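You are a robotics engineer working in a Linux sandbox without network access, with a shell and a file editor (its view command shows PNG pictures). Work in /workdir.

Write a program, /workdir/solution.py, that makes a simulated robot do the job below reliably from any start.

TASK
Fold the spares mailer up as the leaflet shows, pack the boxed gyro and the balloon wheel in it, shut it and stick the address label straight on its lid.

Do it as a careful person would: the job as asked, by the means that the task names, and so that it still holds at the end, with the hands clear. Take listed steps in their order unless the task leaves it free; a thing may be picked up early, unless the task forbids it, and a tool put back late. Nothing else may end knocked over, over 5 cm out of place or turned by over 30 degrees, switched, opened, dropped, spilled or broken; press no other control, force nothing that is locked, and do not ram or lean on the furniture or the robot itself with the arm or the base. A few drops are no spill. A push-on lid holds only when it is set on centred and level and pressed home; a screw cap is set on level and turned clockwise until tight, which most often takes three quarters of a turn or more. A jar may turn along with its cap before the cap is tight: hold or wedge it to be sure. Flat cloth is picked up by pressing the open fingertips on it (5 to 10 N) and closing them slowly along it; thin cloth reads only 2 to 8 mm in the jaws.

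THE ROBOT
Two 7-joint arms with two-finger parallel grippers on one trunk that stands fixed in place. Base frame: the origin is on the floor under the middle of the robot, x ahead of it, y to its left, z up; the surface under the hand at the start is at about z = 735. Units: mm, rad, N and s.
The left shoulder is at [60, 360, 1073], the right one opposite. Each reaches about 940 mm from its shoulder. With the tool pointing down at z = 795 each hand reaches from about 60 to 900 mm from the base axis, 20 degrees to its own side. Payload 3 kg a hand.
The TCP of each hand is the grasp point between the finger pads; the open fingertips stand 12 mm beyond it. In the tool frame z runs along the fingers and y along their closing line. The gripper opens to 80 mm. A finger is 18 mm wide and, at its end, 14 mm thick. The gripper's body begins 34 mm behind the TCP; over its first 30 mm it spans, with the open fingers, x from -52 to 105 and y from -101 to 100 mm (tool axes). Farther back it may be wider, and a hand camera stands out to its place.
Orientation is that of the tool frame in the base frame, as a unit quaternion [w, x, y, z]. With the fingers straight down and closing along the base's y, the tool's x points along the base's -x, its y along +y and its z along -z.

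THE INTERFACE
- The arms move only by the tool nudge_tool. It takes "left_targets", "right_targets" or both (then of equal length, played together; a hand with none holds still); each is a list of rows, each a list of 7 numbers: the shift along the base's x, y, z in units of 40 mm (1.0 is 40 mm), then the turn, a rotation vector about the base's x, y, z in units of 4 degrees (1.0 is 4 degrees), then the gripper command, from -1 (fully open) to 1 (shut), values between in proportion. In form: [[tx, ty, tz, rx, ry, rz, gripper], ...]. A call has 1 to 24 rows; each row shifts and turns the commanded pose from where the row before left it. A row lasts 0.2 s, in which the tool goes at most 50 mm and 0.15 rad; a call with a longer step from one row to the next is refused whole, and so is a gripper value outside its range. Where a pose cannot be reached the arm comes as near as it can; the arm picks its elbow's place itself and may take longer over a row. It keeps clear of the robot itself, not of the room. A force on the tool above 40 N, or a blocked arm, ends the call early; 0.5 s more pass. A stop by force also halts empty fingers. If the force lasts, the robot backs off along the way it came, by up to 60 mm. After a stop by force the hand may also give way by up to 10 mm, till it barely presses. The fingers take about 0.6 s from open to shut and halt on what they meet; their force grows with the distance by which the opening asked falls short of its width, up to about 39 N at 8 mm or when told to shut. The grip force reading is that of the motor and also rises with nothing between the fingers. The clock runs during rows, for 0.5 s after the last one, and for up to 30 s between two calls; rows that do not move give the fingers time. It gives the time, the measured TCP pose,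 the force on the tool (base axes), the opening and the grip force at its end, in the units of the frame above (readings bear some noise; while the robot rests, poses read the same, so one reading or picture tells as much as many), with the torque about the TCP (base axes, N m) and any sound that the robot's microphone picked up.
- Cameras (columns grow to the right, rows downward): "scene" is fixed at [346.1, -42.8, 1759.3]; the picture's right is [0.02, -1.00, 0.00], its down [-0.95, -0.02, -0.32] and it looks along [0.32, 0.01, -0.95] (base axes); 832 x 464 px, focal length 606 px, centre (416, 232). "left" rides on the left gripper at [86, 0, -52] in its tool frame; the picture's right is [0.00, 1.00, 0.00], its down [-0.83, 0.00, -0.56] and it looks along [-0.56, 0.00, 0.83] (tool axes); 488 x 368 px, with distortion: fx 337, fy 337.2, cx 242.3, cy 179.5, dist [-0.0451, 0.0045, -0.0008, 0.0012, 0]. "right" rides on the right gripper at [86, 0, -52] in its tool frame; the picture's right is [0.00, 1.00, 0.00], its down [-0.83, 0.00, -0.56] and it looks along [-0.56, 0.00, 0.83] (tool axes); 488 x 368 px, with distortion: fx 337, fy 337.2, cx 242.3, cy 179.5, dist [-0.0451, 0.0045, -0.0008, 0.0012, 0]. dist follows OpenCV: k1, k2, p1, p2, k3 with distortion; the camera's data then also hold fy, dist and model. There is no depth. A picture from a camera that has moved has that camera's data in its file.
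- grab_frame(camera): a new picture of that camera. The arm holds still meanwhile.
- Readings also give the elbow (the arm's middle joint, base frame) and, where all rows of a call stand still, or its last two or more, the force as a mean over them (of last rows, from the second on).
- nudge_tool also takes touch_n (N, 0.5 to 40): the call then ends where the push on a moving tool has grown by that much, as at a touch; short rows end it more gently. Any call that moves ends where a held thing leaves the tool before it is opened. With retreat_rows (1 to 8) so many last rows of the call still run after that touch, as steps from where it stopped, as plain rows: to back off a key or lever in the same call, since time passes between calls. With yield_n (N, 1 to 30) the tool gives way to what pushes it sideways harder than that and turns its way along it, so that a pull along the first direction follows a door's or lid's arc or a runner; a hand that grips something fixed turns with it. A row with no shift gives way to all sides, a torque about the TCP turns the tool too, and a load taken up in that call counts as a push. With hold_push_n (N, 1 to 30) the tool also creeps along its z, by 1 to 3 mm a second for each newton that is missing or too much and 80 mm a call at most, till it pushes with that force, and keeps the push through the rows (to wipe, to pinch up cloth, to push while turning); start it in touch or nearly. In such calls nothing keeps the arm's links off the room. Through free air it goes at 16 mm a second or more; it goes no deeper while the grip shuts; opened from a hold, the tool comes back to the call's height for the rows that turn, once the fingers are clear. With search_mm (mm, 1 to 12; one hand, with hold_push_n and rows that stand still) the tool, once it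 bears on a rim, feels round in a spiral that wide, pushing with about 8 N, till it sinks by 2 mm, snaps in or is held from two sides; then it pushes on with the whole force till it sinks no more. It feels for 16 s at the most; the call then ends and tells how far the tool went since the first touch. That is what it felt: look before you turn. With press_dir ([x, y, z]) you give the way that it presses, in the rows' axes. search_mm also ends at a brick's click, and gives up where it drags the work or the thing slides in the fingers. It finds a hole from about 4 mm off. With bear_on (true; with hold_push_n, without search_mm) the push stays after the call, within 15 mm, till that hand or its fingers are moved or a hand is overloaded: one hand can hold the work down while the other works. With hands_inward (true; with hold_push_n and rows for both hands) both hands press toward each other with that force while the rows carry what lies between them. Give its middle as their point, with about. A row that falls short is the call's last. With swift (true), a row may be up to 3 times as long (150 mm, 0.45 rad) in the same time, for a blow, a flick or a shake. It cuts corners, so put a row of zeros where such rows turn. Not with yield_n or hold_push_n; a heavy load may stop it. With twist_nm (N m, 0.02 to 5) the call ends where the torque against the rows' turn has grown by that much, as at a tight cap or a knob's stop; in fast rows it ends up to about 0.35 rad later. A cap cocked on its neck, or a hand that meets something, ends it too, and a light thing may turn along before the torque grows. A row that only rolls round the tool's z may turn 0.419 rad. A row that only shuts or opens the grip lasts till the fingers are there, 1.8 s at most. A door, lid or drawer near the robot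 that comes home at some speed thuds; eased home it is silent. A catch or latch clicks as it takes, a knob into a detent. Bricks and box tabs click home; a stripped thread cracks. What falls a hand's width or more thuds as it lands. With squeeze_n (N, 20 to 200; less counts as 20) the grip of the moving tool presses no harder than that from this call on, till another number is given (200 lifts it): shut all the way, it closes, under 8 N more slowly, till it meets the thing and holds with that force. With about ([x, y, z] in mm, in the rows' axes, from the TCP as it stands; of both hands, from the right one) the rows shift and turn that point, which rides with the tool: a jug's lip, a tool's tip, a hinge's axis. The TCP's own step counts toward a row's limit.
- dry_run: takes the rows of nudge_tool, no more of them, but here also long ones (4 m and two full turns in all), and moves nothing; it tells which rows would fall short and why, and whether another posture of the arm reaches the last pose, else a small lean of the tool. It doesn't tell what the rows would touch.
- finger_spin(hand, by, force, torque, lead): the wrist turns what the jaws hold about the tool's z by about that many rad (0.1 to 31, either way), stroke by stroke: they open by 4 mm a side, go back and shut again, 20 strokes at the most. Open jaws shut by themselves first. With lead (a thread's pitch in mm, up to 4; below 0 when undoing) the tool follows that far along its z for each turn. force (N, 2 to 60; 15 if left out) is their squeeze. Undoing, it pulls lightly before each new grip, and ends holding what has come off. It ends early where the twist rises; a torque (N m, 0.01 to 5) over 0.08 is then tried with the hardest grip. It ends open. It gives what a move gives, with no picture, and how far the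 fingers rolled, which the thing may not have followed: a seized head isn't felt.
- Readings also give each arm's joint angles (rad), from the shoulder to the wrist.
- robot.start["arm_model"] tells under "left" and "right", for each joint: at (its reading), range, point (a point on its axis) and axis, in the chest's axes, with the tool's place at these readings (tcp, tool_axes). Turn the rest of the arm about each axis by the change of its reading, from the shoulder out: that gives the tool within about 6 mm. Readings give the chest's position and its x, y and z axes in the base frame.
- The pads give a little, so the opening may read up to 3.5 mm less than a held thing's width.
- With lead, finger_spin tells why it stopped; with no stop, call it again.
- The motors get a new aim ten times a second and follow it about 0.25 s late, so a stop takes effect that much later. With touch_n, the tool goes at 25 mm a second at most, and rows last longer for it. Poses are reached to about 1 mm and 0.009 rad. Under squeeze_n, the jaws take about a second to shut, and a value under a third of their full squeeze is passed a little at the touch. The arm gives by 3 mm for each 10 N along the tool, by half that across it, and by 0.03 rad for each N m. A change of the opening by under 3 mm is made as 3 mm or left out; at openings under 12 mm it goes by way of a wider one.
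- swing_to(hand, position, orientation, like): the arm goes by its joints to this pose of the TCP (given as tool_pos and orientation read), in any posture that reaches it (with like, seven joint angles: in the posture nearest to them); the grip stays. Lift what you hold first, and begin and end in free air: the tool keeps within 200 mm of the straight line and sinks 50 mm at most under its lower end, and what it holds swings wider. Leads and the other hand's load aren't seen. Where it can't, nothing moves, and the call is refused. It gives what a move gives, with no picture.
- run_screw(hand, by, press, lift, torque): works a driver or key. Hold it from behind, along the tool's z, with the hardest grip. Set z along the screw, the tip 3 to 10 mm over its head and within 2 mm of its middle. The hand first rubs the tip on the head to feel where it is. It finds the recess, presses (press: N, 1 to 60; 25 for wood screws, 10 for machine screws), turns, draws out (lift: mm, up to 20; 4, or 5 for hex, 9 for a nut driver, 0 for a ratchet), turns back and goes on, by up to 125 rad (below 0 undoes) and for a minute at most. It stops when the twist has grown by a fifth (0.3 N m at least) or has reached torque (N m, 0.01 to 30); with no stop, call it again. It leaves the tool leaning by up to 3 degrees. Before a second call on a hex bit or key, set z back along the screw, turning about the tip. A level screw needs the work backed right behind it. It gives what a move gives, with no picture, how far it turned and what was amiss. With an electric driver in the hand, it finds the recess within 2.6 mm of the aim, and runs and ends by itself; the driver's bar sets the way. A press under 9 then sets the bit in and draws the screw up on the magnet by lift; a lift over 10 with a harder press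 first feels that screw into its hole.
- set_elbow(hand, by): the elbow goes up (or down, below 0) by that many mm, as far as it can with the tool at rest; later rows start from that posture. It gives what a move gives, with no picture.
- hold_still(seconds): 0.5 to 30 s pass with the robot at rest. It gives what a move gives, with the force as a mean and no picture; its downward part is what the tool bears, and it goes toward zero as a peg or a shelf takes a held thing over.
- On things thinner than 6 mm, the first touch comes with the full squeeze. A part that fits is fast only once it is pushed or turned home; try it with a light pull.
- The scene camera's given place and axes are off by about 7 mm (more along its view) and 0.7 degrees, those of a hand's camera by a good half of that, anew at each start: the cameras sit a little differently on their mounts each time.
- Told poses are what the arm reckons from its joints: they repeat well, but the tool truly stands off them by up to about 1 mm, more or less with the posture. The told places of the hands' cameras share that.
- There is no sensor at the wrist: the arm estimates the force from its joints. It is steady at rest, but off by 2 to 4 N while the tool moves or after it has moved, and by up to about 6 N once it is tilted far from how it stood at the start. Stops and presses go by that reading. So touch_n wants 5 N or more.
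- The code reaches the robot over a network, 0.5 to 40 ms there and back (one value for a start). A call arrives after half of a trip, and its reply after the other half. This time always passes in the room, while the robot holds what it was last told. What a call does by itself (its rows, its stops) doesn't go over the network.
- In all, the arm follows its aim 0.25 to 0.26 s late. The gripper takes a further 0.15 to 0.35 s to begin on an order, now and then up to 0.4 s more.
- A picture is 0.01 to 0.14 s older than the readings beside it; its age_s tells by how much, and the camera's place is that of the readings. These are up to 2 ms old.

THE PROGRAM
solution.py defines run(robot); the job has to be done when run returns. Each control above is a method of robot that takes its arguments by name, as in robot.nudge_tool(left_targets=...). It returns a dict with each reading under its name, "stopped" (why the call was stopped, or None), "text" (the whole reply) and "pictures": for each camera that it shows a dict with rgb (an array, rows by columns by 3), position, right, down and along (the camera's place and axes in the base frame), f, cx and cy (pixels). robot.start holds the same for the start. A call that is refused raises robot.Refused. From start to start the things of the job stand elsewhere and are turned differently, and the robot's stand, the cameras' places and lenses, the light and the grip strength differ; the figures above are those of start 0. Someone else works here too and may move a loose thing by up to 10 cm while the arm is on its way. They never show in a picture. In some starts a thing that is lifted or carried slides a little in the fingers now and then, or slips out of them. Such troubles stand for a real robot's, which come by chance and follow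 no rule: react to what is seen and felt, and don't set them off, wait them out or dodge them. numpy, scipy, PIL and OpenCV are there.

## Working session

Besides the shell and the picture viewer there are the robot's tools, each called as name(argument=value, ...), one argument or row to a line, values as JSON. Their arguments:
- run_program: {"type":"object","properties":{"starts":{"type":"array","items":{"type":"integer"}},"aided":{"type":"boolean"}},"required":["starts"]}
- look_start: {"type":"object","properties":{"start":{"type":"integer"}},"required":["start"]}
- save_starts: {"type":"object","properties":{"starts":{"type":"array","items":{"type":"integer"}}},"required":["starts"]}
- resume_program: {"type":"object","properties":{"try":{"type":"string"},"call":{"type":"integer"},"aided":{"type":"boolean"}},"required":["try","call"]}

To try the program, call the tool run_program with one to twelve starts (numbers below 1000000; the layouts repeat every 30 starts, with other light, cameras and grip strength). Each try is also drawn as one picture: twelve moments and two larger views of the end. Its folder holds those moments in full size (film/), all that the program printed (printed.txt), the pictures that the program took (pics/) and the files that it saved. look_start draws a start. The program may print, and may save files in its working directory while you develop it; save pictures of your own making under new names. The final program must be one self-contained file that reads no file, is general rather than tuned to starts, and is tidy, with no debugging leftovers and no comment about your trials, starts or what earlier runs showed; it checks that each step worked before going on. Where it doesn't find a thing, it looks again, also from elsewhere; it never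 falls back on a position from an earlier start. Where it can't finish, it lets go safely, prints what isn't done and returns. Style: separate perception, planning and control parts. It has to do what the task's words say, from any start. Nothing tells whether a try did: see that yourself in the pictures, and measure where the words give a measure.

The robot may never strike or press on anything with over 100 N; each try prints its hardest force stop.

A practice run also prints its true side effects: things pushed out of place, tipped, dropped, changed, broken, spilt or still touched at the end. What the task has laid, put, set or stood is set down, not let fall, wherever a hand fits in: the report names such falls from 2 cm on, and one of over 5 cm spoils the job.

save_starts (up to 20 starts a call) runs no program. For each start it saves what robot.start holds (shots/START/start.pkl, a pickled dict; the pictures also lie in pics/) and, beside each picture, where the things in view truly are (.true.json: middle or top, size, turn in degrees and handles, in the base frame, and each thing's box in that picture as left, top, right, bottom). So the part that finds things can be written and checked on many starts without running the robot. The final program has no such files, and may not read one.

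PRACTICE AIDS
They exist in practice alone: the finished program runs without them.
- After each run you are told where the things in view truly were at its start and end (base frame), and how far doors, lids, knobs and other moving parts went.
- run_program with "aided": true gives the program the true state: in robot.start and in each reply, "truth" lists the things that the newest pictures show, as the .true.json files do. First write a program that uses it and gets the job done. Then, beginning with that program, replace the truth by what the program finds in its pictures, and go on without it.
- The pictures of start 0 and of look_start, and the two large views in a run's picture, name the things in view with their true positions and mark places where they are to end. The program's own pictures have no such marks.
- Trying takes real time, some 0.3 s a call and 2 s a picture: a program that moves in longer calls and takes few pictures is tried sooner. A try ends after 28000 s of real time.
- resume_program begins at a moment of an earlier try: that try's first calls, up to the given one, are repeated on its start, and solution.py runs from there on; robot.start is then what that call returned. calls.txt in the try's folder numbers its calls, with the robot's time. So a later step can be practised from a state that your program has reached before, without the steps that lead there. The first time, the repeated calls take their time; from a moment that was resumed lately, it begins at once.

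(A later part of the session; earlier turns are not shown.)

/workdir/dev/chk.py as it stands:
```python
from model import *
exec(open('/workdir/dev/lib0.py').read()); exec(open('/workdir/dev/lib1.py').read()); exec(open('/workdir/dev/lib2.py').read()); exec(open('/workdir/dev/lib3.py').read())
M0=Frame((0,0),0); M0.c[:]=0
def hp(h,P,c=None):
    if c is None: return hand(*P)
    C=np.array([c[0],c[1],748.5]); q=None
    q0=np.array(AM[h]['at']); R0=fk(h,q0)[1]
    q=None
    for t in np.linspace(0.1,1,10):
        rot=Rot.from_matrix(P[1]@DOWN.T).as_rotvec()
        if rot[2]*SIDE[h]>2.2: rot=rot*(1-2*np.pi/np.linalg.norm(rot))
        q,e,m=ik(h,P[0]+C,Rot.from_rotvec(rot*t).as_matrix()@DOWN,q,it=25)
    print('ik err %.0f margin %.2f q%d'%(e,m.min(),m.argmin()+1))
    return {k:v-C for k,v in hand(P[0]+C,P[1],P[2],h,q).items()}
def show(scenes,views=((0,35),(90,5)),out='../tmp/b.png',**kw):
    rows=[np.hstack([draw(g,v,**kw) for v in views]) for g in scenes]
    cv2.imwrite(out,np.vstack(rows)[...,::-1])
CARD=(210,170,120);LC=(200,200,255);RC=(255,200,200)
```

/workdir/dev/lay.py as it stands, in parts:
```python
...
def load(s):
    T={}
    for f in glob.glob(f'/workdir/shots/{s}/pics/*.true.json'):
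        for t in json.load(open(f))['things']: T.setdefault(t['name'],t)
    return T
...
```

run_program(
  starts=[0,22,19,3],
  aided=true,
)

```text
start 0: the program ran to its end; ended at 144 s after 77 calls; force stops 1, the hardest at 42 N; side effects: pc box front is still touched; pc box right back ear is still touched; picture: runs/060_start0/film.png
truly, at the start (base frame, mm): spares mailer middle [619.0, -6.0, 748.0], turned -90.0 degrees; boxed gyro middle [763.0, 316.0, 755.0], turned 56.0 degrees; spares mailer inside top [623.0, -6.0, 750.0], turned -90.0 degrees; balloon wheel middle [590.0, 272.0, 755.0], turned -167.0 degrees; address label middle [707.0, -350.0, 822.0], turned -90.0 degrees; spares mailer right front ear middle [535.0, -126.0, 748.0], turned to -0.0 degrees (shut 90.0, open 0.0); spares mailer right wall top middle [620.0, -166.0, 748.0], turned to -0.0 degrees (shut 90.0, open 0.0); spares mailer right outer wall middle [620.0, -134.0, 748.0], turned to 0.0 degrees (shut 90.0, open 0.0); spares mailer right inner wall middle [620.0, -198.0, 748.0], turned to -0.0 degrees (shut 90.0, open 0.0); spares mailer right back ear middle [704.0, -125.0, 748.0], turned to 0.0 degrees (shut 90.0, open 0.0); spares mailer front wall middle [533.0, -7.0, 748.0], turned to 0.0 degrees (shut 90.0, open 0.0); spares mailer back wall middle [704.0, -5.0, 748.0], turned to -0.0 degrees (shut 90.0, open 0.0); spares mailer left inner wall middle [617.0, 186.0, 748.0], turned to -0.0 degrees (shut 90.0, open 0.0); black project board middle [702.0, -5.0, 741.0], turned -90.0 degrees; spares mailer left front ear middle [533.0, 113.0, 748.0], turned to -0.0 degrees (shut 90.0, open 0.0); spares mailer left wall top middle [617.0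, 154.0, 748.0], turned to -0.0 degrees (shut 90.0, open 0.0)
truly, at the end (base frame, mm): spares mailer middle [584.0, -3.0, 749.0], turned -90.0 degrees; boxed gyro middle [763.0, 316.0, 755.0], turned 56.0 degrees; spares mailer inside top [588.0, -3.0, 750.0], turned -90.0 degrees; balloon wheel middle [590.0, 272.0, 755.0], turned -167.0 degrees; address label middle [707.0, -350.0, 822.0], turned -90.0 degrees; spares mailer left front ear middle [529.0, 118.0, 776.0], turned to 0.2 degrees (shut 90.0, open 0.0); spares mailer right wall top middle [583.0, -163.0, 749.0], turned to 0.9 degrees (shut 90.0, open 0.0); spares mailer right outer wall middle [583.0, -130.0, 749.0], turned to -0.0 degrees (shut 90.0, open 0.0); spares mailer right inner wall middle [582.0, -194.0, 749.0], turned to 0.2 degrees (shut 90.0, open 0.0); spares mailer right back ear middle [614.0, -102.0, 775.0], turned to 79.3 degrees (shut 90.0, open 0.0); spares mailer front wall middle [529.0, -2.0, 777.0], turned to 92.6 degrees (shut 90.0, open 0.0); spares mailer right front ear middle [528.0, -122.0, 776.0], turned to 0.6 degrees (shut 90.0, open 0.0); spares mailer left outer wall middle [585.0, 125.0, 749.0], turned to 0.3 degrees (shut 90.0, open 0.0); spares mailer right lid wing middle [657.0, -111.0, 859.0], turned to 1.4 degrees (shut 90.0, open 0.0); spares mailer left wall top middle [585.0, 157.0, 749.0], turned to 0.0 degrees (shut 90.0, open 0.0); spares mailer left back ear middle [653.0, 113.0, 777.0], turned to -32.8 degrees (shut 90.0, open 0.0)
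truly, parts that move: spares mailer right front ear turns from 90 (shut) to 0 (open) degrees: -0 at the start, -0 to 0.6 on the way, 0.6 at the end; spares mailer right wall top turns from 90 (shut) to 0 (open) degrees: -0 at the start, -0.1 to 0.9 on the way, 0.9 at the end; spares mailer right outer wall turns from 90 (shut) to 0 (open) degrees: 0 at the start, -0.5 to 0.1 on the way, -0 at the end; spares mailer right inner wall turns from 90 (shut) to 0 (open) degrees: -0 at the start, -0 to 0.2 on the way, 0.2 at the end; spares mailer right back ear turns from 90 (shut) to 0 (open) degrees: 0 at the start, -58.6 to 79.3 on the way, 79.3 at the end; spares mailer front wall turns from 90 (shut) to 0 (open) degrees: 0 at the start, -0.9 to 92.6 on the way, 92.6 at the end; spares mailer back wall turns from 90 (shut) to 0 (open) degrees: -0 at the start, -0.4 to 155.2 on the way, 85.8 at the end; spares mailer left inner wall turns from 90 (shut) to 0 (open) degrees: -0 at the start, -0 to -0 on the way, 0 at the end
Stopped while folding the right ears: stopped in row 7 (right hand): the force on the tool passed its limit at 42 N (the readings are from after the stop).
Not done: folding the right ears, locking the right wall, changing hands, folding the left ears, locking the left wall, letting go of the tray, packing the gyro, packing the wheel, creasing the wings, shutting the lid, peeling the label, sticking the label on

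start 22: the program ran to its end; ended at 135 s after 72 calls; force stops 1, the hardest at 40 N; side effects: pc box is still touched; pc box front is still touched; pc box right side is still touched; picture: runs/060_start22/film.png
truly, at the start (base frame, mm): spares mailer middle [576.0, -51.0, 748.0], turned -94.0 degrees; boxed gyro middle [706.0, 244.0, 755.0], turned -164.0 degrees; spares mailer inside top [580.0, -51.0, 750.0], turned -94.0 degrees; balloon wheel middle [593.0, 257.0, 755.0], turned -117.0 degrees; address label middle [652.0, -355.0, 822.0], turned -89.0 degrees; spares mailer left inner wall middle [589.0, 141.0, 748.0], turned to -0.0 degrees (shut 90.0, open 0.0); spares mailer left wall top middle [587.0, 109.0, 748.0], turned to -0.0 degrees (shut 90.0, open 0.0); label feeder middle [690.0, -354.0, 784.0], turned -89.0 degrees; spares mailer left outer wall middle [584.0, 77.0, 748.0], turned to 0.0 degrees (shut 90.0, open 0.0); spares mailer right inner wall middle [563.0, -242.0, 748.0], turned to -0.0 degrees (shut 90.0, open 0.0); spares mailer right back ear middle [652.0, -176.0, 748.0], turned to 0.0 degrees (shut 90.0, open 0.0); spares mailer right wall top middle [565.0, -210.0, 748.0], turned to -0.0 degrees (shut 90.0, open 0.0); spares mailer left back ear middle [668.0, 63.0, 748.0], turned to 0.0 degrees (shut 90.0, open 0.0); spares mailer right outer wall middle [567.0, -178.0, 748.0], turned to 0.0 degrees (shut 90.0, open 0.0); spares mailer left front ear middle [500.0, 75.0, 748.0], turned to -0.0 degrees (shut 90.0, open 0.0); spares mailer right lid wing middle [738.0, -170.0, 748.0], turned to 0.0 degrees (shut 90.0, open 0.0)
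truly, at the end (base frame, mm): spares mailer middle [525.0, 6.0, 748.0], turned -95.0 degrees; boxed gyro middle [706.0, 244.0, 755.0], turned -164.0 degrees; spares mailer inside top [529.0, 6.0, 750.0], turned -95.0 degrees; balloon wheel middle [593.0, 257.0, 755.0], turned -117.0 degrees; address label middle [652.0, -355.0, 822.0], turned -89.0 degrees; spares mailer left front ear middle [480.0, 130.0, 776.0], turned to 1.1 degrees (shut 90.0, open 0.0); spares mailer right outer wall middle [514.0, -121.0, 748.0], turned to -0.0 degrees (shut 90.0, open 0.0); spares mailer right front ear middle [458.0, -109.0, 776.0], turned to 0.1 degrees (shut 90.0, open 0.0); spares mailer right wall top middle [511.0, -153.0, 748.0], turned to 1.1 degrees (shut 90.0, open 0.0); spares mailer front wall middle [469.0, 11.0, 777.0], turned to 90.1 degrees (shut 90.0, open 0.0); spares mailer left outer wall middle [536.0, 133.0, 749.0], turned to 0.1 degrees (shut 90.0, open 0.0); spares mailer right back ear middle [583.0, -117.0, 776.0], turned to -25.7 degrees (shut 90.0, open 0.0); spares mailer right inner wall middle [508.0, -185.0, 749.0], turned to 0.0 degrees (shut 90.0, open 0.0); spares mailer left wall top middle [539.0, 165.0, 749.0], turned to -0.1 degrees (shut 90.0, open 0.0); spares mailer back wall middle [582.0, 1.0, 778.0], turned to 88.1 degrees (shut 90.0, open 0.0); spares mailer left back ear middle [607.0, 115.0, 776.0], turned to -34.7 degrees (shut 90.0, open 0.0)
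truly, parts that move: spares mailer left inner wall turns from 90 (shut) to 0 (open) degrees: -0 at the start, -0 to 0.1 on the way, 0.1 at the end; spares mailer left wall top turns from 90 (shut) to 0 (open) degrees: -0 at the start, -0.1 to -0 on the way, -0.1 at the end; spares mailer left outer wall turns from 90 (shut) to 0 (open) degrees: 0 at the start, -0.2 to 0.1 on the way, 0.1 at the end; spares mailer right inner wall turns from 90 (shut) to 0 (open) degrees: -0 at the start, -0 to 0.1 on the way, 0 at the end; spares mailer right back ear turns from 90 (shut) to 0 (open) degrees: 0 at the start, -59.1 to 2.7 on the way, -25.7 at the end; spares mailer right wall top turns from 90 (shut) to 0 (open) degrees: -0 at the start, -0 to 1.1 on the way, 1.1 at the end; spares mailer left back ear turns from 90 (shut) to 0 (open) degrees: 0 at the start, -34.7 to 0 on the way, -34.7 at the end; spares mailer right outer wall turns from 90 (shut) to 0 (open) degrees: 0 at the start, -0.1 to 0.3 on the way, -0 at the end
Stopped while raising the front wall: stopped in row 1 (right hand): the force on the tool passed its limit at 40 N (the readings are from after the stop).
Not done: raising the front wall, folding the right ears, locking the right wall, changing hands, folding the left ears, locking the left wall, letting go of the tray, packing the gyro, packing the wheel, creasing the wings, shutting the lid, peeling the label, sticking the label on

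start 19: the program ran to its end; ended at 161 s after 83 calls; force stops 0; side effects: pc box front is still touched; pc box right front ear is still touched; picture: runs/060_start19/film.png
truly, at the start (base frame, mm): spares mailer middle [565.0, 96.0, 748.0], turned -90.0 degrees; boxed gyro middle [705.0, 483.0, 755.0], turned 29.0 degrees; spares mailer inside top [569.0, 96.0, 750.0], turned -90.0 degrees; balloon wheel middle [533.0, 445.0, 755.0], turned 42.0 degrees; address label middle [650.0, -250.0, 822.0], turned -90.0 degrees; spares mailer right inner wall middle [564.0, -96.0, 748.0], turned to -0.0 degrees (shut 90.0, open 0.0); spares mailer right wall top middle [564.0, -64.0, 748.0], turned to -0.0 degrees (shut 90.0, open 0.0); spares mailer right outer wall middle [565.0, -32.0, 748.0], turned to 0.0 degrees (shut 90.0, open 0.0); spares mailer right front ear middle [480.0, -24.0, 748.0], turned to -0.0 degrees (shut 90.0, open 0.0); spares mailer right back ear middle [649.0, -24.0, 748.0], turned to 0.0 degrees (shut 90.0, open 0.0); label feeder middle [688.0, -250.0, 784.0], turned -90.0 degrees; spares mailer right lid wing middle [735.0, -13.0, 748.0], turned to 0.0 degrees (shut 90.0, open 0.0); spares mailer left inner wall middle [566.0, 287.0, 748.0], turned to -0.0 degrees (shut 90.0, open 0.0); spares mailer front wall middle [480.0, 96.0, 748.0], turned to 0.0 degrees (shut 90.0, open 0.0); spares mailer back wall middle [651.0, 95.0, 748.0], turned to -0.0 degrees (shut 90.0, open 0.0); black project board middle [648.0, 95.0, 741.0], turned -90.0 degrees
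truly, at the end (base frame, mm): spares mailer middle [532.0, 97.0, 749.0], turned -89.0 degrees; boxed gyro middle [705.0, 483.0, 755.0], turned 29.0 degrees; spares mailer inside top [536.0, 97.0, 750.0], turned -89.0 degrees; balloon wheel middle [533.0, 445.0, 755.0], turned 42.0 degrees; address label middle [650.0, -250.0, 822.0], turned -90.0 degrees; spares mailer right wall top middle [534.0, -62.0, 749.0], turned to 0.4 degrees (shut 90.0, open 0.0); spares mailer left front ear middle [476.0, 217.0, 776.0], turned to 1.0 degrees (shut 90.0, open 0.0); spares mailer right inner wall middle [534.0, -94.0, 750.0], turned to 0.0 degrees (shut 90.0, open 0.0); spares mailer right outer wall middle [533.0, -30.0, 749.0], turned to 0.5 degrees (shut 90.0, open 0.0); spares mailer right front ear middle [502.0, 1.0, 776.0], turned to 87.4 degrees (shut 90.0, open 0.0); spares mailer front wall middle [476.0, 97.0, 777.0], turned to 91.4 degrees (shut 90.0, open 0.0); spares mailer left outer wall middle [531.0, 225.0, 749.0], turned to 0.1 degrees (shut 90.0, open 0.0); spares mailer right back ear middle [568.0, 5.0, 779.0], turned to 94.0 degrees (shut 90.0, open 0.0); spares mailer left wall top middle [531.0, 257.0, 749.0], turned to -0.0 degrees (shut 90.0, open 0.0); spares mailer left inner wall middle [530.0, 289.0, 749.0], turned to 0.0 degrees (shut 90.0, open 0.0); spares mailer left back ear middle [604.0, 214.0, 774.0], turned to -32.2 degrees (shut 90.0, open 0.0)
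truly, parts that move: spares mailer right inner wall turns from 90 (shut) to 0 (open) degrees: -0 at the start, -0 to -0 on the way, 0 at the end; spares mailer right wall top turns from 90 (shut) to 0 (open) degrees: -0 at the start, -0 to 0.5 on the way, 0.4 at the end; spares mailer right outer wall turns from 90 (shut) to 0 (open) degrees: 0 at the start, -0.3 to 0.5 on the way, 0.5 at the end; spares mailer right front ear turns from 90 (shut) to 0 (open) degrees: -0 at the start, -0 to 87.4 on the way, 87.4 at the end; spares mailer right back ear turns from 90 (shut) to 0 (open) degrees: 0 at the start, -58.6 to 160.3 on the way, 94 at the end; spares mailer right lid wing turns from 90 (shut) to 0 (open) degrees: 0 at the start, -1.2 to 1.4 on the way, 1.3 at the end; spares mailer left inner wall turns from 90 (shut) to 0 (open) degrees: -0 at the start, -0 to -0 on the way, 0 at the end; spares mailer front wall turns from 90 (shut) to 0 (open) degrees: 0 at the start, -17.1 to 91.7 on the way, 91.4 at the end
Stopped while folding the right ears: the right hand fell short of its pose.
Not done: folding the right ears, locking the right wall, changing hands, folding the left ears, locking the left wall, letting go of the tray, packing the gyro, packing the wheel, creasing the wings, shutting the lid, peeling the label, sticking the label on

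start 3: the program ran to its end; ended at 143 s after 78 calls; force stops 1, the hardest at 43 N; side effects: pc box front is still touched; pc box right back ear is still touched; picture: runs/060_start3/film.png
truly, at the start (base frame, mm): spares mailer middle [567.0, -144.0, 748.0], turned -91.0 degrees; boxed gyro middle [694.0, 160.0, 755.0], turned -83.0 degrees; spares mailer inside top [571.0, -144.0, 750.0], turned -91.0 degrees; balloon wheel middle [554.0, 188.0, 755.0], turned -4.0 degrees; address label middle [648.0, -490.0, 822.0], turned -91.0 degrees; spares mailer right front ear middle [481.0, -263.0, 748.0], turned to -0.0 degrees (shut 90.0, open 0.0); spares mailer right outer wall middle [565.0, -271.0, 748.0], turned to 0.0 degrees (shut 90.0, open 0.0); spares mailer right wall top middle [565.0, -304.0, 748.0], turned to -0.0 degrees (shut 90.0, open 0.0); spares mailer front wall middle [481.0, -143.0, 748.0], turned to 0.0 degrees (shut 90.0, open 0.0); spares mailer right inner wall middle [564.0, -335.0, 748.0], turned to -0.0 degrees (shut 90.0, open 0.0); spares mailer left inner wall middle [569.0, 48.0, 748.0], turned to -0.0 degrees (shut 90.0, open 0.0); spares mailer left wall top middle [569.0, 16.0, 748.0], turned to -0.0 degrees (shut 90.0, open 0.0); spares mailer right back ear middle [649.0, -265.0, 748.0], turned to 0.0 degrees (shut 90.0, open 0.0); spares mailer left front ear middle [484.0, -23.0, 748.0], turned to -0.0 degrees (shut 90.0, open 0.0); spares mailer left outer wall middle [568.0, -16.0, 748.0], turned to 0.0 degrees (shut 90.0, open 0.0); spares mailer back wall middle [652.0, -145.0, 748.0], turned to -0.0 degrees (shut 90.0, open 0.0)
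truly, at the end (base frame, mm): spares mailer middle [535.0, -139.0, 749.0], turned -91.0 degrees; boxed gyro middle [694.0, 160.0, 755.0], turned -83.0 degrees; spares mailer inside top [539.0, -139.0, 750.0], turned -91.0 degrees; balloon wheel middle [554.0, 188.0, 755.0], turned -4.0 degrees; address label middle [648.0, -490.0, 822.0], turned -91.0 degrees; spares mailer right wall top middle [532.0, -299.0, 749.0], turned to 0.4 degrees (shut 90.0, open 0.0); spares mailer right outer wall middle [533.0, -267.0, 749.0], turned to 0.1 degrees (shut 90.0, open 0.0); spares mailer left front ear middle [481.0, -18.0, 776.0], turned to 0.1 degrees (shut 90.0, open 0.0); spares mailer right back ear middle [567.0, -233.0, 778.0], turned to 92.8 degrees (shut 90.0, open 0.0); spares mailer right inner wall middle [531.0, -331.0, 749.0], turned to 0.0 degrees (shut 90.0, open 0.0); spares mailer right front ear middle [476.0, -258.0, 776.0], turned to 0.1 degrees (shut 90.0, open 0.0); spares mailer front wall middle [478.0, -138.0, 777.0], turned to 90.2 degrees (shut 90.0, open 0.0); spares mailer left outer wall middle [537.0, -12.0, 749.0], turned to 0.5 degrees (shut 90.0, open 0.0); spares mailer right lid wing middle [614.0, -249.0, 858.0], turned to 1.3 degrees (shut 90.0, open 0.0); spares mailer left wall top middle [538.0, 21.0, 749.0], turned to -0.0 degrees (shut 90.0, open 0.0); spares mailer left back ear middle [608.0, -24.0, 775.0], turned to -32.0 degrees (shut 90.0, open 0.0)
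truly, parts that move: spares mailer right front ear turns from 90 (shut) to 0 (open) degrees: -0 at the start, -0 to 0.1 on the way, 0.1 at the end; spares mailer right outer wall turns from 90 (shut) to 0 (open) degrees: 0 at the start, 0 to 1.1 on the way, 0.1 at the end; spares mailer right wall top turns from 90 (shut) to 0 (open) degrees: -0 at the start, -0.1 to 0.4 on the way, 0.4 at the end; spares mailer front wall turns from 90 (shut) to 0 (open) degrees: 0 at the start, -0.1 to 90.2 on the way, 90.2 at the end; spares mailer right inner wall turns from 90 (shut) to 0 (open) degrees: -0 at the start, -0 to 0.1 on the way, 0 at the end; spares mailer left inner wall turns from 90 (shut) to 0 (open) degrees: -0 at the start, -0 to -0 on the way, 0 at the end; spares mailer left wall top turns from 90 (shut) to 0 (open) degrees: -0 at the start, -0 to -0 on the way, -0 at the end; spares mailer right back ear turns from 90 (shut) to 0 (open) degrees: 0 at the start, -58.2 to 95.4 on the way, 92.8 at the end
Stopped while folding the right ears: stopped in row 4 (right hand): the force on the tool passed its limit at 43 N (the readings are from after the stop).
Not done: folding the right ears, locking the right wall, changing hands, folding the left ears, locking the left wall, letting go of the tray, packing the gyro, packing the wheel, creasing the wings, shutting the lid, peeling the label, sticking the label on
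```

```bash
cd /workdir; ls runs/060_start0; cut -c1-170 runs/060_start0/log.txt | grep -v ' w [0-9-].*t[0-9]*   *|' | head -90
```

```text
calls.txt
dev.pkl
film
film.png
log.txt
pics
printed.txt
solution.py
== finding the things after call 0
1 t1 survey:4 lr 619,-6,748 y0 t0   gyro[763, 316, 755, 146, 0] wheel[590, 272, 755, -77, 0] label[707, -350, 822, 0, 0] | l[-2,-1,-1] w80 r[0,1,0] w80  
5 t6 survey:12 lr 619,-6,748 y0 t0   | l[-1,0,0] w80 r[0,1,1] w80  
9 t9 survey:12 lr 619,-6,748 y0 t0   | l[0,0,1] w80 r[-1,0,0] w80  
13 t12 survey:12 lr 619,-6,748 y0 t0   | l[-1,0,0] w80 r[-1,1,0] w80  
   FIT mailer [3, 4, 7, 8, 11, 12, 15, 16] err [0.5 1.1 0.4] sup 0.72 n1178 x=619.5(0.6) y=-4.9(0.6) yaw=0.4(0.2)
   FIT board [3, 4, 7, 8, 11, 12, 15, 16] err None sup 0.65 n710 x=702.7(0.1) y=-5.0(0.2) yaw=0.3(0.0)
== placing the blank after call 16
17 t19 place_blank:12 lr 619,-6,748 y0 t0   | l[-2,-1,1] w0 r[0,-1,1] w0  
18 t20 place_blank:14 lr 619,-6,748 y0 t0   | l[0,-1,0] w0 r[-1,0,2] w0  
19 t22 place_blank:14 lr 619,-6,748 y0 t0   | l[-1,1,2] w0 r[0,-1,1] w0  
20 t24 place_blank:14 lr 584,-6,748 y0 t0   | l[2,1,3] w0 r[0,-1,0] w0  
21 t25 place_blank:14 lr 584,-6,748 y0 t0   | l[0,0,0] w0 r[0,0,-1] w0  
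22 t29 place_blank:15 lr 584,-6,748 y0 t0   | l[0,0,-1] w80 r[0,1,1] w80  
   FIT mailer [24, 25] err [0.9 1.  0.2] sup 0.80 n204 x=584.9(0.1) y=-5.0(0.2) yaw=0.2(0.0)
== raising the back wall after call 25
26 t37 raise_back_wall:3 lr 584,-5,749 y0 t0   | l[1,0,3] w0 r[-2,0,0] w0  
27 t39 raise_back_wall:3 lr 585,-6,749 y0 t0   | l[0,1,1] w0 r[-1,0,1] w0  
28 t41 raise_back_wall:4 r 586,-6,749 y0 t0   | l[0,1,1] w0 r[-5,-3,15] w0  
29 t44 raise_back_wall:5 l 591,-4,767 y-1 t15 B=12 F=4 lid=4  | l[-1,0,-1] w0 r[0,-1,14] w0  
30 t46 raise_back_wall:5 l 633,-3,806 y-3 t75 B=72  | l[0,-1,1] w0 r[2,0,13] w0  
31 t47 raise_back_wall:5 l 656,-4,805 y-3 t98 B=98 lid=1  | l[-1,-1,1] w0 r[2,1,12] w0  
33 t54 raise_back_wall:7 l 612,-1,793 y-3 t52 B=51 F=1  | l[2,1,1] w0 r[1,1,12] w0  
34 t57 raise_back_wall:8 lr 612,-3,793 y-3 t51   | l[0,0,0] w0 r[-1,0,1] w80  
35 t60 raise_back_wall:9 l 589,-2,748 y-3 t0 B=48  | l[-1,-1,1] w0 r[-1,0,0] w80  
36 t62 raise_back_wall:9 l 589,-2,748 y-3 t0   | l[1,-1,1] w80 r[0,0,1] w80  
   FIT mailer [38, 39] err [ 0.5  1.1 -0.4] sup 0.62 n180 x=589.5(0.2) y=-0.9(0.2) yaw=-3.4(0.1) back=47.4(0.6) lid=0.7(0.8)
== creasing the back wall after call 39
40 t67 crease_back_wall:4 lr 589,-2,748 y-3 t0   | l[1,1,3] w80 r[0,0,1] w80  
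41 t69 crease_back_wall:5 l 589,-2,748 y-3 t0   | l[-5,6,28] w80 r[0,0,1] w80  
42 t72 crease_back_wall:6 r 589,-2,748 y-3 t0 B=90 RBe=2  | l[-5,6,28] w80 r[3,1,0] w80  
43 t74 crease_back_wall:6 r 589,-2,748 y-3 t0 B=130 lid=-10  | l[-4,6,28] w80 r[6,-4,4] w80  
44 t76 crease_back_wall:6 r 589,-2,748 y-3 t0 B=143 lid=-28 RBe=-16  | l[-5,6,27] w80 r[5,-8,22] w79  
45 t78 crease_back_wall:9 r 589,-2,748 y-3 t0 B=146 lid=-34 RBe=-25  | l[-5,6,27] w80 r[5,-6,24] w79  
46 t79 crease_back_wall:10 w 589,-2,748 y-3 t0 B=148 lid=-36 RBe=-30  | l[-5,6,27] w80 r[3,-6,24] w79  
47 t80 crease_back_wall:9 r 589,-2,748 y-3 t0 B=151 lid=-41 RBe=-41  | l[-4,6,27] w80 r[1,-7,27] w79  
48 t82 crease_back_wall:10 w 589,-2,748 y-3 t0 B=154 lid=-47 RBe=-55  | l[-5,6,27] w80 r[0,-7,24] w79  
49 t92 crease_back_wall:11 w 589,-2,748 y-3 t0 lid=-49 RBe=-59  | l[-4,6,27] w80 r[0,-7,22] w79  
50 t94 crease_back_wall:12 r 589,-2,748 y-3 t0 B=102 lid=-24 RBe=-26  | l[-5,6,28] w80 r[0,1,1] w80  
51 t95 crease_back_wall:12 r 589,-2,748 y-3 t0 B=90 LBe=-33  | l[-4,6,28] w80 r[-1,0,0] w80  
52 t100 crease_back_wall:12 r 590,-2,748 y-3 t0   | l[-2,4,26] w80 r[0,-2,-1] w80  
53 t102 crease_back_wall:13 l 588,-1,748 y-3 t0   | l[0,0,-1] w80 r[0,-1,-1] w80  
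   FIT mailer [55, 56] err [ 1.   0.5 -0.4] sup 0.62 n278 x=589.0(0.2) y=-0.5(0.2) yaw=-3.4(0.1) back=90.7(0.6) lid=-25.7(1.0) left back ear=-31.7(0.8) right back ear=-25
== raising the front wall after call 56
57 t106 raise_front_wall:3 l 588,-1,748 y-3 t0   | l[0,0,0] w80 r[0,0,-1] w80  
   q [-0.789, 0.295, 1.204, 2.327, -0.408, 0.75, -0.051]
58 t111 raise_front_wall:4 lr 588,-1,748 y-3 t0   | l[0,0,2] w44 r[-1,0,1] w80  
59 t114 raise_front_wall:5 r 588,-1,748 y-3 t0   | l[0,0,2] w44 r[-9,-5,27] w80  
60 t115 raise_front_wall:6 l 588,-1,748 y-3 t0   | l[0,1,2] w44 r[-9,-5,28] w80  
61 t118 raise_front_wall:6 l 593,-1,748 y-5 t0 F=65  | l[-4,-1,1] w45 r[-2,-1,24] w80  
62 t120 raise_front_wall:6 l 593,-1,748 y-5 t0 F=62  | l[-3,0,-2] w44 r[-2,0,25] w80  
63 t121 raise_front_wall:6 l 591,0,748 y-4 t0 F=90  | l[2,-2,1] w3 r[-2,0,25] w80  
64 t124 raise_front_wall:9 r 589,1,749 y-4 t0 B=87  | l[1,-1,3] w3 r[0,0,0] w80  
65 t125 raise_front_wall:11 l 585,-3,749 y0 t0   | l[1,-1,3] w3 r[0,0,0] w80  
66 t126 raise_front_wall:11 l 585,-4,748 y0 t0 F=92  | l[-2,3,14] w3 r[0,0,0] w80  
== folding the right ears after call 66
67 t127 fold_ears:1 r 585,-4,749 y0 t0   | l[-1,1,14] w3 r[0,-1,1] w80  
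70 t130 fold_ears:1 r 585,-4,749 y0 t0   | l[-2,0,14] w3 r[-1,1,0] w80  
   FIT mailer [69, 72] err [1.4 1.1 0.3] sup 0.84 n231 x=586.4(0.2) y=-2.9(0.2) yaw=0.3(0.1) lid=-27.6(1.1) back=88.1(0.5)
73 t133 fold_ears:3 r 585,-4,749 y0 t0   | l[0,-1,13] w3 r[0,0,1] w80  
74 t136 fold_ears:3 r 582,-6,749 y-2 t0 RBe=43  | l[-1,2,13] w2 r[4,-2,2] w50  
75 t140 fold_ears:3 r 585,-5,749 y0 t0 RBe=11  | l[0,-2,10] w2 r[0,-2,1] w80  
76 t142 fold_ears:3 r 579,0,749 y-2 t0 RBe=77  | l[-1,1,2] w2 r[0,-1,1] w77  STOP stopped in row 7 (right hand): the force on the tool passed its limit at 42 N (the readi
77 t144 fold_ears:3 l 584,-3,749 y0 t0 RBe=79  | l[-4,7,15] w2 r[2,-3,0] w77  
END {'B': 86.9, 'F': 91.8, 'lid': -23.6, 'RBe': 79.3, 'LBe': -32.8} [([329.1, 397.0, 1254.0], [-0.377, 0.806, 0.892, 2.105, -0.941, 0.754, -0.424]), ([226.0, -161.8, 1273
```

```bash
cd /workdir; for s in 22 19 3; do echo "#### $s"; grep FIT runs/060_start$s/log.txt | cut -c1-200; tail -14 runs/060_start$s/log.txt | grep -v FIT | cut -c1-330; done
```

```text
#### 22
   FIT mailer [3, 4, 7, 8, 11, 12, 15, 16] err [-0.3  0.3 -0.1] sup 0.94 n1280 x=575.7(0.5) y=-50.7(0.6) yaw=-4.1(0.1)
   FIT board [3, 4, 7, 8, 11, 12, 15, 16] err None sup 0.75 n674 x=644.4(0.1) y=-9.4(0.1) yaw=0.6(0.0)
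   FIT mailer [23, 24] err [-0.2  0.  -0.1] sup 0.98 n207 x=588.8(0.1) y=-7.0(0.2) yaw=-7.1(0.0)
   FIT mailer [32, 33] err [-0.1 -0.3 -0. ] sup 0.93 n152 x=524.9(0.1) y=-9.3(0.2) yaw=-0.0(0.0)
   FIT mailer [46, 47] err [-1.3  0.2 -0.4] sup 0.53 n183 x=526.7(0.2) y=-0.8(0.3) yaw=-5.4(0.1) back=42.5(0.6) lid=0.8(0.9)
   FIT mailer [63, 64] err [-0.6 -0.5 -0.2] sup 0.49 n278 x=521.4(0.2) y=3.5(0.3) yaw=-5.2(0.1) back=89.2(0.7) lid=-26.9(1.2) left back ear=-31.8(1.0) right back ear=-25.2(0.6)
61 t114 crease_back_wall:13 l 522,4,750 y-5 t2 F=-8  | l[-1,0,0] w80 r[-1,0,0] w79  
62 t116 crease_back_wall:15 w 522,4,750 y-5 t2   | l[-1,0,0] w80 r[-1,0,0] w79  
== raising the front wall after call 64
65 t119 raise_front_wall:3 l 522,4,750 y-5 t2   | l[-2,-1,0] w80 r[-1,0,1] w79  
   q [0.768, -0.037, -0.307, 2.519, -0.019, 0.66, -0.314]
66 t124 raise_front_wall:4 lr 522,4,750 y-5 t2   | l[-2,-1,-1] w44 r[1,1,-1] w79  
67 t126 raise_front_wall:5 r 522,5,748 y-5 t0 F=-0  | l[-2,0,-1] w44 r[-5,-4,26] w79  
68 t127 raise_front_wall:6 l 522,5,748 y-5 t0   | l[-1,0,-1] w44 r[-5,-4,27] w79  
69 t130 raise_front_wall:6 l 525,5,748 y-6 t0 F=67  | l[-6,0,-2] w44 r[-2,-2,25] w79  
70 t132 raise_front_wall:6 l 525,5,748 y-6 t0 F=64  | l[-5,2,0] w44 r[-2,-3,25] w79  
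71 t133 raise_front_wall:6 l 525,6,749 y-5 t0 B=88 F=90  | l[-1,-1,-1] w3 r[1,2,0] w79  STOP stopped in row 1 (right hand): the force on the tool passed its limit at 40 N (the readings are from after the
72 t135 raise_front_wall:6 r 525,6,748 y-5 t0   | l[2,-4,-6] w3 r[-12,1,31] w79  
END {'B': 88.1, 'F': 90.2, 'lid': -23.5, 'RBe': -25.7, 'LBe': -34.7} [([260.0, 303.0, 1324.0], [0.126, 0.45, 0.394, 2.36, -0.405, 0.41, -0.798]), ([292.9, -299.8, 1293.9], [0.127, 0.585, 0.374, 2.241, -0.55, 0.4, 1.258])]
#### 19
   FIT mailer [3, 4, 7, 8, 11, 12, 15, 16] err [ 0.7 -1.1 -0.1] sup 0.75 n1204 x=565.7(0.6) y=94.9(0.6) yaw=-0.1(0.1)
   FIT board [3, 4, 7, 8, 11, 12, 15, 16] err None sup 0.68 n700 x=648.6(0.1) y=93.3(0.2) yaw=-0.1(0.0)
   FIT mailer [24, 25] err [ 0.1 -1.3 -0.1] sup 0.77 n200 x=531.1(0.1) y=94.7(0.2) yaw=-0.1(0.0)
   FIT mailer [38, 39] err [-0.8  0.7  0.1] sup 0.50 n181 x=533.2(0.3) y=104.7(0.3) yaw=-5.9(0.1) back=40.8(0.7) lid=1.3(0.9)
   FIT mailer [55, 56] err [ 0.5 -0.   0.4] sup 0.49 n274 x=527.5(0.2) y=107.0(0.2) yaw=-5.6(0.1) back=88.1(0.7) lid=-25.8(1.2) left back ear=-31.1(1.0) right back ear=-23.7(0.6)
   FIT mailer [69, 72] err [ 0.4 -1.   0.1] sup 0.83 n229 x=531.4(0.2) y=96.0(0.2) yaw=0.1(0.1) lid=-25.7(1.1) back=87.0(0.5)
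71 t132 fold_ears:1 w 531,97,748 y0 t0   | l[-3,2,18] w2 r[0,-1,0] w80  
73 t135 fold_ears:3 r 531,97,748 y0 t0   | l[-2,-1,13] w2 r[-1,0,1] w80  
74 t138 fold_ears:3 r 530,96,748 y-1 t0 RBe=48  | l[-2,0,14] w2 r[1,-2,0] w50  
75 t142 fold_ears:3 r 531,96,748 y0 t0 RBe=15  | l[-2,0,14] w2 r[-2,-2,0] w80  
76 t144 fold_ears:3 r 530,97,748 y-1 t0 RBe=102  | l[-1,2,14] w2 r[-2,-2,0] w80  
77 t146 fold_ears:3 r 530,97,748 y0 t0 B=89 RBe=160  | l[-2,2,15] w2 r[-1,-2,0] w80  
78 t153 fold_ears:4 w 530,97,748 y0 t0   | l[-2,1,15] w2 r[-2,-2,0] w80  
79 t155 fold_ears:5 r 531,97,749 y0 t0 RBe=94  | l[-2,0,15] w2 r[-2,0,-2] w80  
80 t156 fold_ears:5 r 531,97,749 y0 t0   | l[0,2,13] w2 r[-1,0,-1] w80  
81 t157 fold_ears:5 r 531,97,748 y0 t0 B=83  | l[-3,2,17] w2 r[0,-2,-1] w80  
82 t159 fold_ears:5 r 531,97,748 y0 t0   | l[-1,1,16] w2 r[-1,-3,0] w80  
83 t161 fold_ears:5 r 532,97,749 y1 t0 RFe=87  | l[-1,-1,14] w2 r[-1,-3,1] w80  
END {'F': 90.2, 'lid': -23.2, 'B': 83.3, 'RBe': 94.0, 'LBe': -32.3, 'RFe': 87.4} [([254.0, 355.0, 1335.1], [-0.185, 0.403, 0.515, 2.48, -0.531, 0.382, -0.77]), ([290.0, -198.1, 1239.0], [0.586, 0.784, 0.093, 1.676, 2.854, -0.565, -2.258])]
#### 3
   FIT mailer [3, 4, 7, 8, 11, 12, 15, 16] err [-0.8  0.8  0.2] sup 0.76 n1176 x=566.2(0.5) y=-143.2(0.6) yaw=-0.8(0.1)
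   FIT board [3, 4, 7, 8, 11, 12, 15, 16] err None sup 0.64 n625 x=649.4(0.1) y=-143.7(0.2) yaw=-0.9(0.0)
   FIT mailer [24, 25] err [-0.4  0.4  0.1] sup 0.82 n179 x=529.6(0.1) y=-142.6(0.2) yaw=-0.9(0.0)
   FIT mailer [38, 39] err [-1.5  0.1 -1. ] sup 0.62 n175 x=531.5(0.2) y=-141.9(0.2) yaw=-3.0(0.1) back=45.0(0.6) lid=0.6(0.8)
   FIT mailer [55, 56] err [-0.4  0.7  0.4] sup 0.64 n253 x=531.6(0.2) y=-142.3(0.2) yaw=-2.6(0.1) back=92.0(0.7) lid=-22.0(1.2) left back ear=-31.4(0.9) right back ear=-27.5(0.5)
   FIT mailer [69, 72] err [-0.4  0.8 -0.6] sup 0.83 n230 x=536.6(0.2) y=-141.2(0.2) yaw=-1.6(0.1) lid=-21.5(1.3) back=89.5(0.6)
66 t122 raise_front_wall:11 l 537,-142,749 y-2 t0   | l[3,3,30] w3 r[0,1,-1] w80  
== folding the right ears after call 66
67 t123 fold_ears:1 r 537,-142,749 y-2 t0   | l[3,5,28] w3 r[-2,1,-1] w80  
68 t124 fold_ears:1 w 537,-142,749 y-2 t0 B=89  | l[3,4,31] w3 r[-1,1,-1] w80  
70 t126 fold_ears:1 r 537,-142,749 y-1 t0   | l[2,5,34] w3 r[-1,0,0] w80  
71 t127 fold_ears:1 w 537,-142,749 y-1 t0   | l[3,3,30] w3 r[-1,0,0] w80  
73 t130 fold_ears:3 r 537,-142,749 y-1 t0   | l[2,4,28] w3 r[-2,2,0] w80  
74 t132 fold_ears:3 r 534,-144,749 y-3 t0 RBe=49  | l[3,2,29] w2 r[2,0,0] w50  
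75 t136 fold_ears:3 r 537,-142,749 y-1 t0 RBe=19  | l[3,-2,26] w2 r[0,1,0] w80  
76 t138 fold_ears:3 r 533,-141,748 y-2 t0 F=90 RBe=89  | l[-2,9,32] w2 r[13,-22,20] w77  
77 t140 fold_ears:3 r 535,-137,749 y-1 t0 RBe=95  | l[1,-2,1] w2 r[1,2,1] w80  STOP stopped in row 4 (right hand): the force on the tool passed its limit at 43 N (the readings are from after the
78 t143 fold_ears:3 l 535,-139,749 y-1 t0 RBe=93  | l[3,12,30] w2 r[-1,0,1] w76  
END {'B': 89.2, 'F': 89.8, 'lid': -19.4, 'RBe': 92.8, 'LBe': -32.1} [([340.9, 322.0, 1234.2], [-0.096, 0.885, 0.913, 1.958, -0.946, 0.827, -0.229]), ([277.0, -325.1, 1315.1], [0.066, 0.487, 0.248, 2.541, 0.695, -0.349, -0.37])]
```

```bash
cd /workdir; tail -1 runs/060_start0/log.txt; grep -E "^(5[7-9]|6[0-6]) |  q" runs/060_start3/log.txt | cut -c1-150; python3 - <<'E'
import pickle
a=pickle.load(open('shots/0/start.pkl','rb'))['arm_model']['right']
for k,v in a.items(): print(k,v)
E
cat dev/t2.py | head -40; ls runs/060_start3/film
```

```text
END {'B': 86.9, 'F': 91.8, 'lid': -23.6, 'RBe': 79.3, 'LBe': -32.8} [([329.1, 397.0, 1254.0], [-0.377, 0.806, 0.892, 2.105, -0.941, 0.754, -0.424]), ([226.0, -161.8, 1273.0], [1.023, 0.679, -0.485, 2.173, 1.23, 0.056, -0.489])]
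57 t104 raise_front_wall:3 l 532,-143,749 y-3 t0   | l[0,-2,-1] w80 r[-1,-1,0] w80  
   q [-0.412, 0.394, 1.134, 2.227, -0.504, 0.808, 0.309]
58 t109 raise_front_wall:4 lr 532,-143,749 y-3 t0   | l[0,-1,2] w44 r[0,0,0] w80  
59 t111 raise_front_wall:5 r 532,-143,748 y-3 t0   | l[0,0,1] w44 r[-11,-5,35] w80  
60 t112 raise_front_wall:6 l 532,-143,748 y-3 t0   | l[0,-2,0] w44 r[-11,-5,36] w80  
61 t115 raise_front_wall:6 l 536,-143,748 y-4 t0 F=64  | l[-4,-1,0] w44 r[-5,-3,32] w80  
62 t117 raise_front_wall:6 l 536,-142,748 y-4 t0 F=61  | l[-6,-1,3] w45 r[-5,-4,32] w80  
63 t118 raise_front_wall:6 l 536,-143,748 y-4 t0 F=88  | l[4,2,18] w3 r[-4,-3,32] w80  
64 t121 raise_front_wall:9 r 536,-143,748 y-4 t0   | l[4,2,18] w3 r[0,0,-2] w80  
65 t121 raise_front_wall:11 l 536,-142,748 y-2 t0   | l[3,1,20] w3 r[0,1,-2] w80  
66 t122 raise_front_wall:11 l 537,-142,749 y-2 t0   | l[3,3,30] w3 r[0,1,-1] w80  
at [0.29897, 0.08168, 0.09215, 2.16054, -0.0089, 0.89972, 0.39619]
range [[-2.86234, 2.86234], [-1.72788, 1.72788], [-2.86234, 2.86234], [0.10472, 3.03687], [-2.86234, 2.86234], [-0.57596, 3.12414], [-3.64774, 2.07694]]
point [[60.0, -360.0, 0.0], [60.0, -360.0, 0.0], [84.6, -352.4, 314.9], [160.6, -321.0, 308.3], [485.6, -185.7, 134.1], [485.6, -185.7, 134.1], [566.8, -151.7, 27.1]]
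axis [[0.0, 0.0, 1.0], [-0.2945, 0.9556, 0.0], [0.0779, 0.024, 0.9967], [-0.3809, 0.9246, 0.0075], [0.7223, 0.3026, -0.6218], [-0.3861, 0.9225, 0.0005], [-0.0002, 0.0004, -1.0]]
slides [False, False, False, False, False, False, False]
tcp [566.8, -151.7, -72.9]
tool_axes [[-1.0, -0.0002, 0.0002], [-0.0002, 1.0, 0.0004], [-0.0002, 0.0004, -1.0]]
from chk import *
np.set_printoptions(precision=2,suppress=True)
print(np.array(AM['left']['range']).T); print(np.array(AM['left']['point'])); print(np.array(AM['left']['axis'])); print(AM['left']['at'])
def swivel(h,q):
    _,_,ax,pt=fk(h,q); S=pt[1];E=pt[3];W=pt[5]; d=(W-S)/np.linalg.norm(W-S)
    up=np.array([0,0,1.]);up-=d*(up@d);up/=np.linalg.norm(up); o=np.cross(up,d)*SIDE[h]
    return math.degrees(math.atan2((E-S)@o,(E-S)@up)),E
def ik_sw(h,p,R,sw,q=None):
    q=np.array(AM[h]['at'] if q is None else q,float)
    for k in range(80):
        P,Q,ax,pt=fk(h,q); s0=swivel(h,q)[0]
        e=np.r_[(p-P)/300,Rot.from_matrix(R@Q.T).as_rotvec(),math.radians(sw-s0)]
        if np.abs(e).max()<1e-4: break
        J=np.r_[np.cross(ax,P-pt).T/300,ax.T,[[math.radians(swivel(h,q+np.eye(7)[i]*1e-4)[0]-s0)/1e-4 for i in range(7)]]]
        d=J.T@np.linalg.solve(J@J.T+1e-4*np.eye(7),e); q=q+d*min(1,0.3/np.abs(d).max())
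    return q,np.abs(e).max()
if __name__=='__main__':
    print(swivel('left',[0.78, 0.653, -0.272, 2.204, 0.391, -0.044, 0.129]),swivel('right',[0.883, 0.534, -0.332, 2.182, 0.38, 0.504, -1.244]))
    for c in ((594,-22),(540,-140),(540,90)):
        M=Frame(c,0); h='left'
        for name,P in (('be40',be_at(M,h,40)),('be150',be_at(M,h,150)),('fgrip',fgrip(M,h,30,0)),('fp',fp_at(M,h,0)),('w227',w_at(M,h,227,4,0,0)),('w50',w_at(M,h,50,59,25,55,0))):
            for sw in (-25,0,25,45):
                q,e=ik_sw(h,P[0],P[1],sw); lo,hi=np.array(AM[h]['range']).T; m=np.minimum(q-lo,hi-q)
                print(c,name,sw,q,'e%.3f'%e,'m %.2f q%d'%(m.min(),m.argmin()+1),swivel(h,q)[1].round())
00_0s.png
01_12s.png
02_26s.png
03_32s.png
04_44s.png
05_60s.png
06_71s.png
07_91s.png
08_104s.png
09_111s.png
10_126s.png
11_143s.png
```

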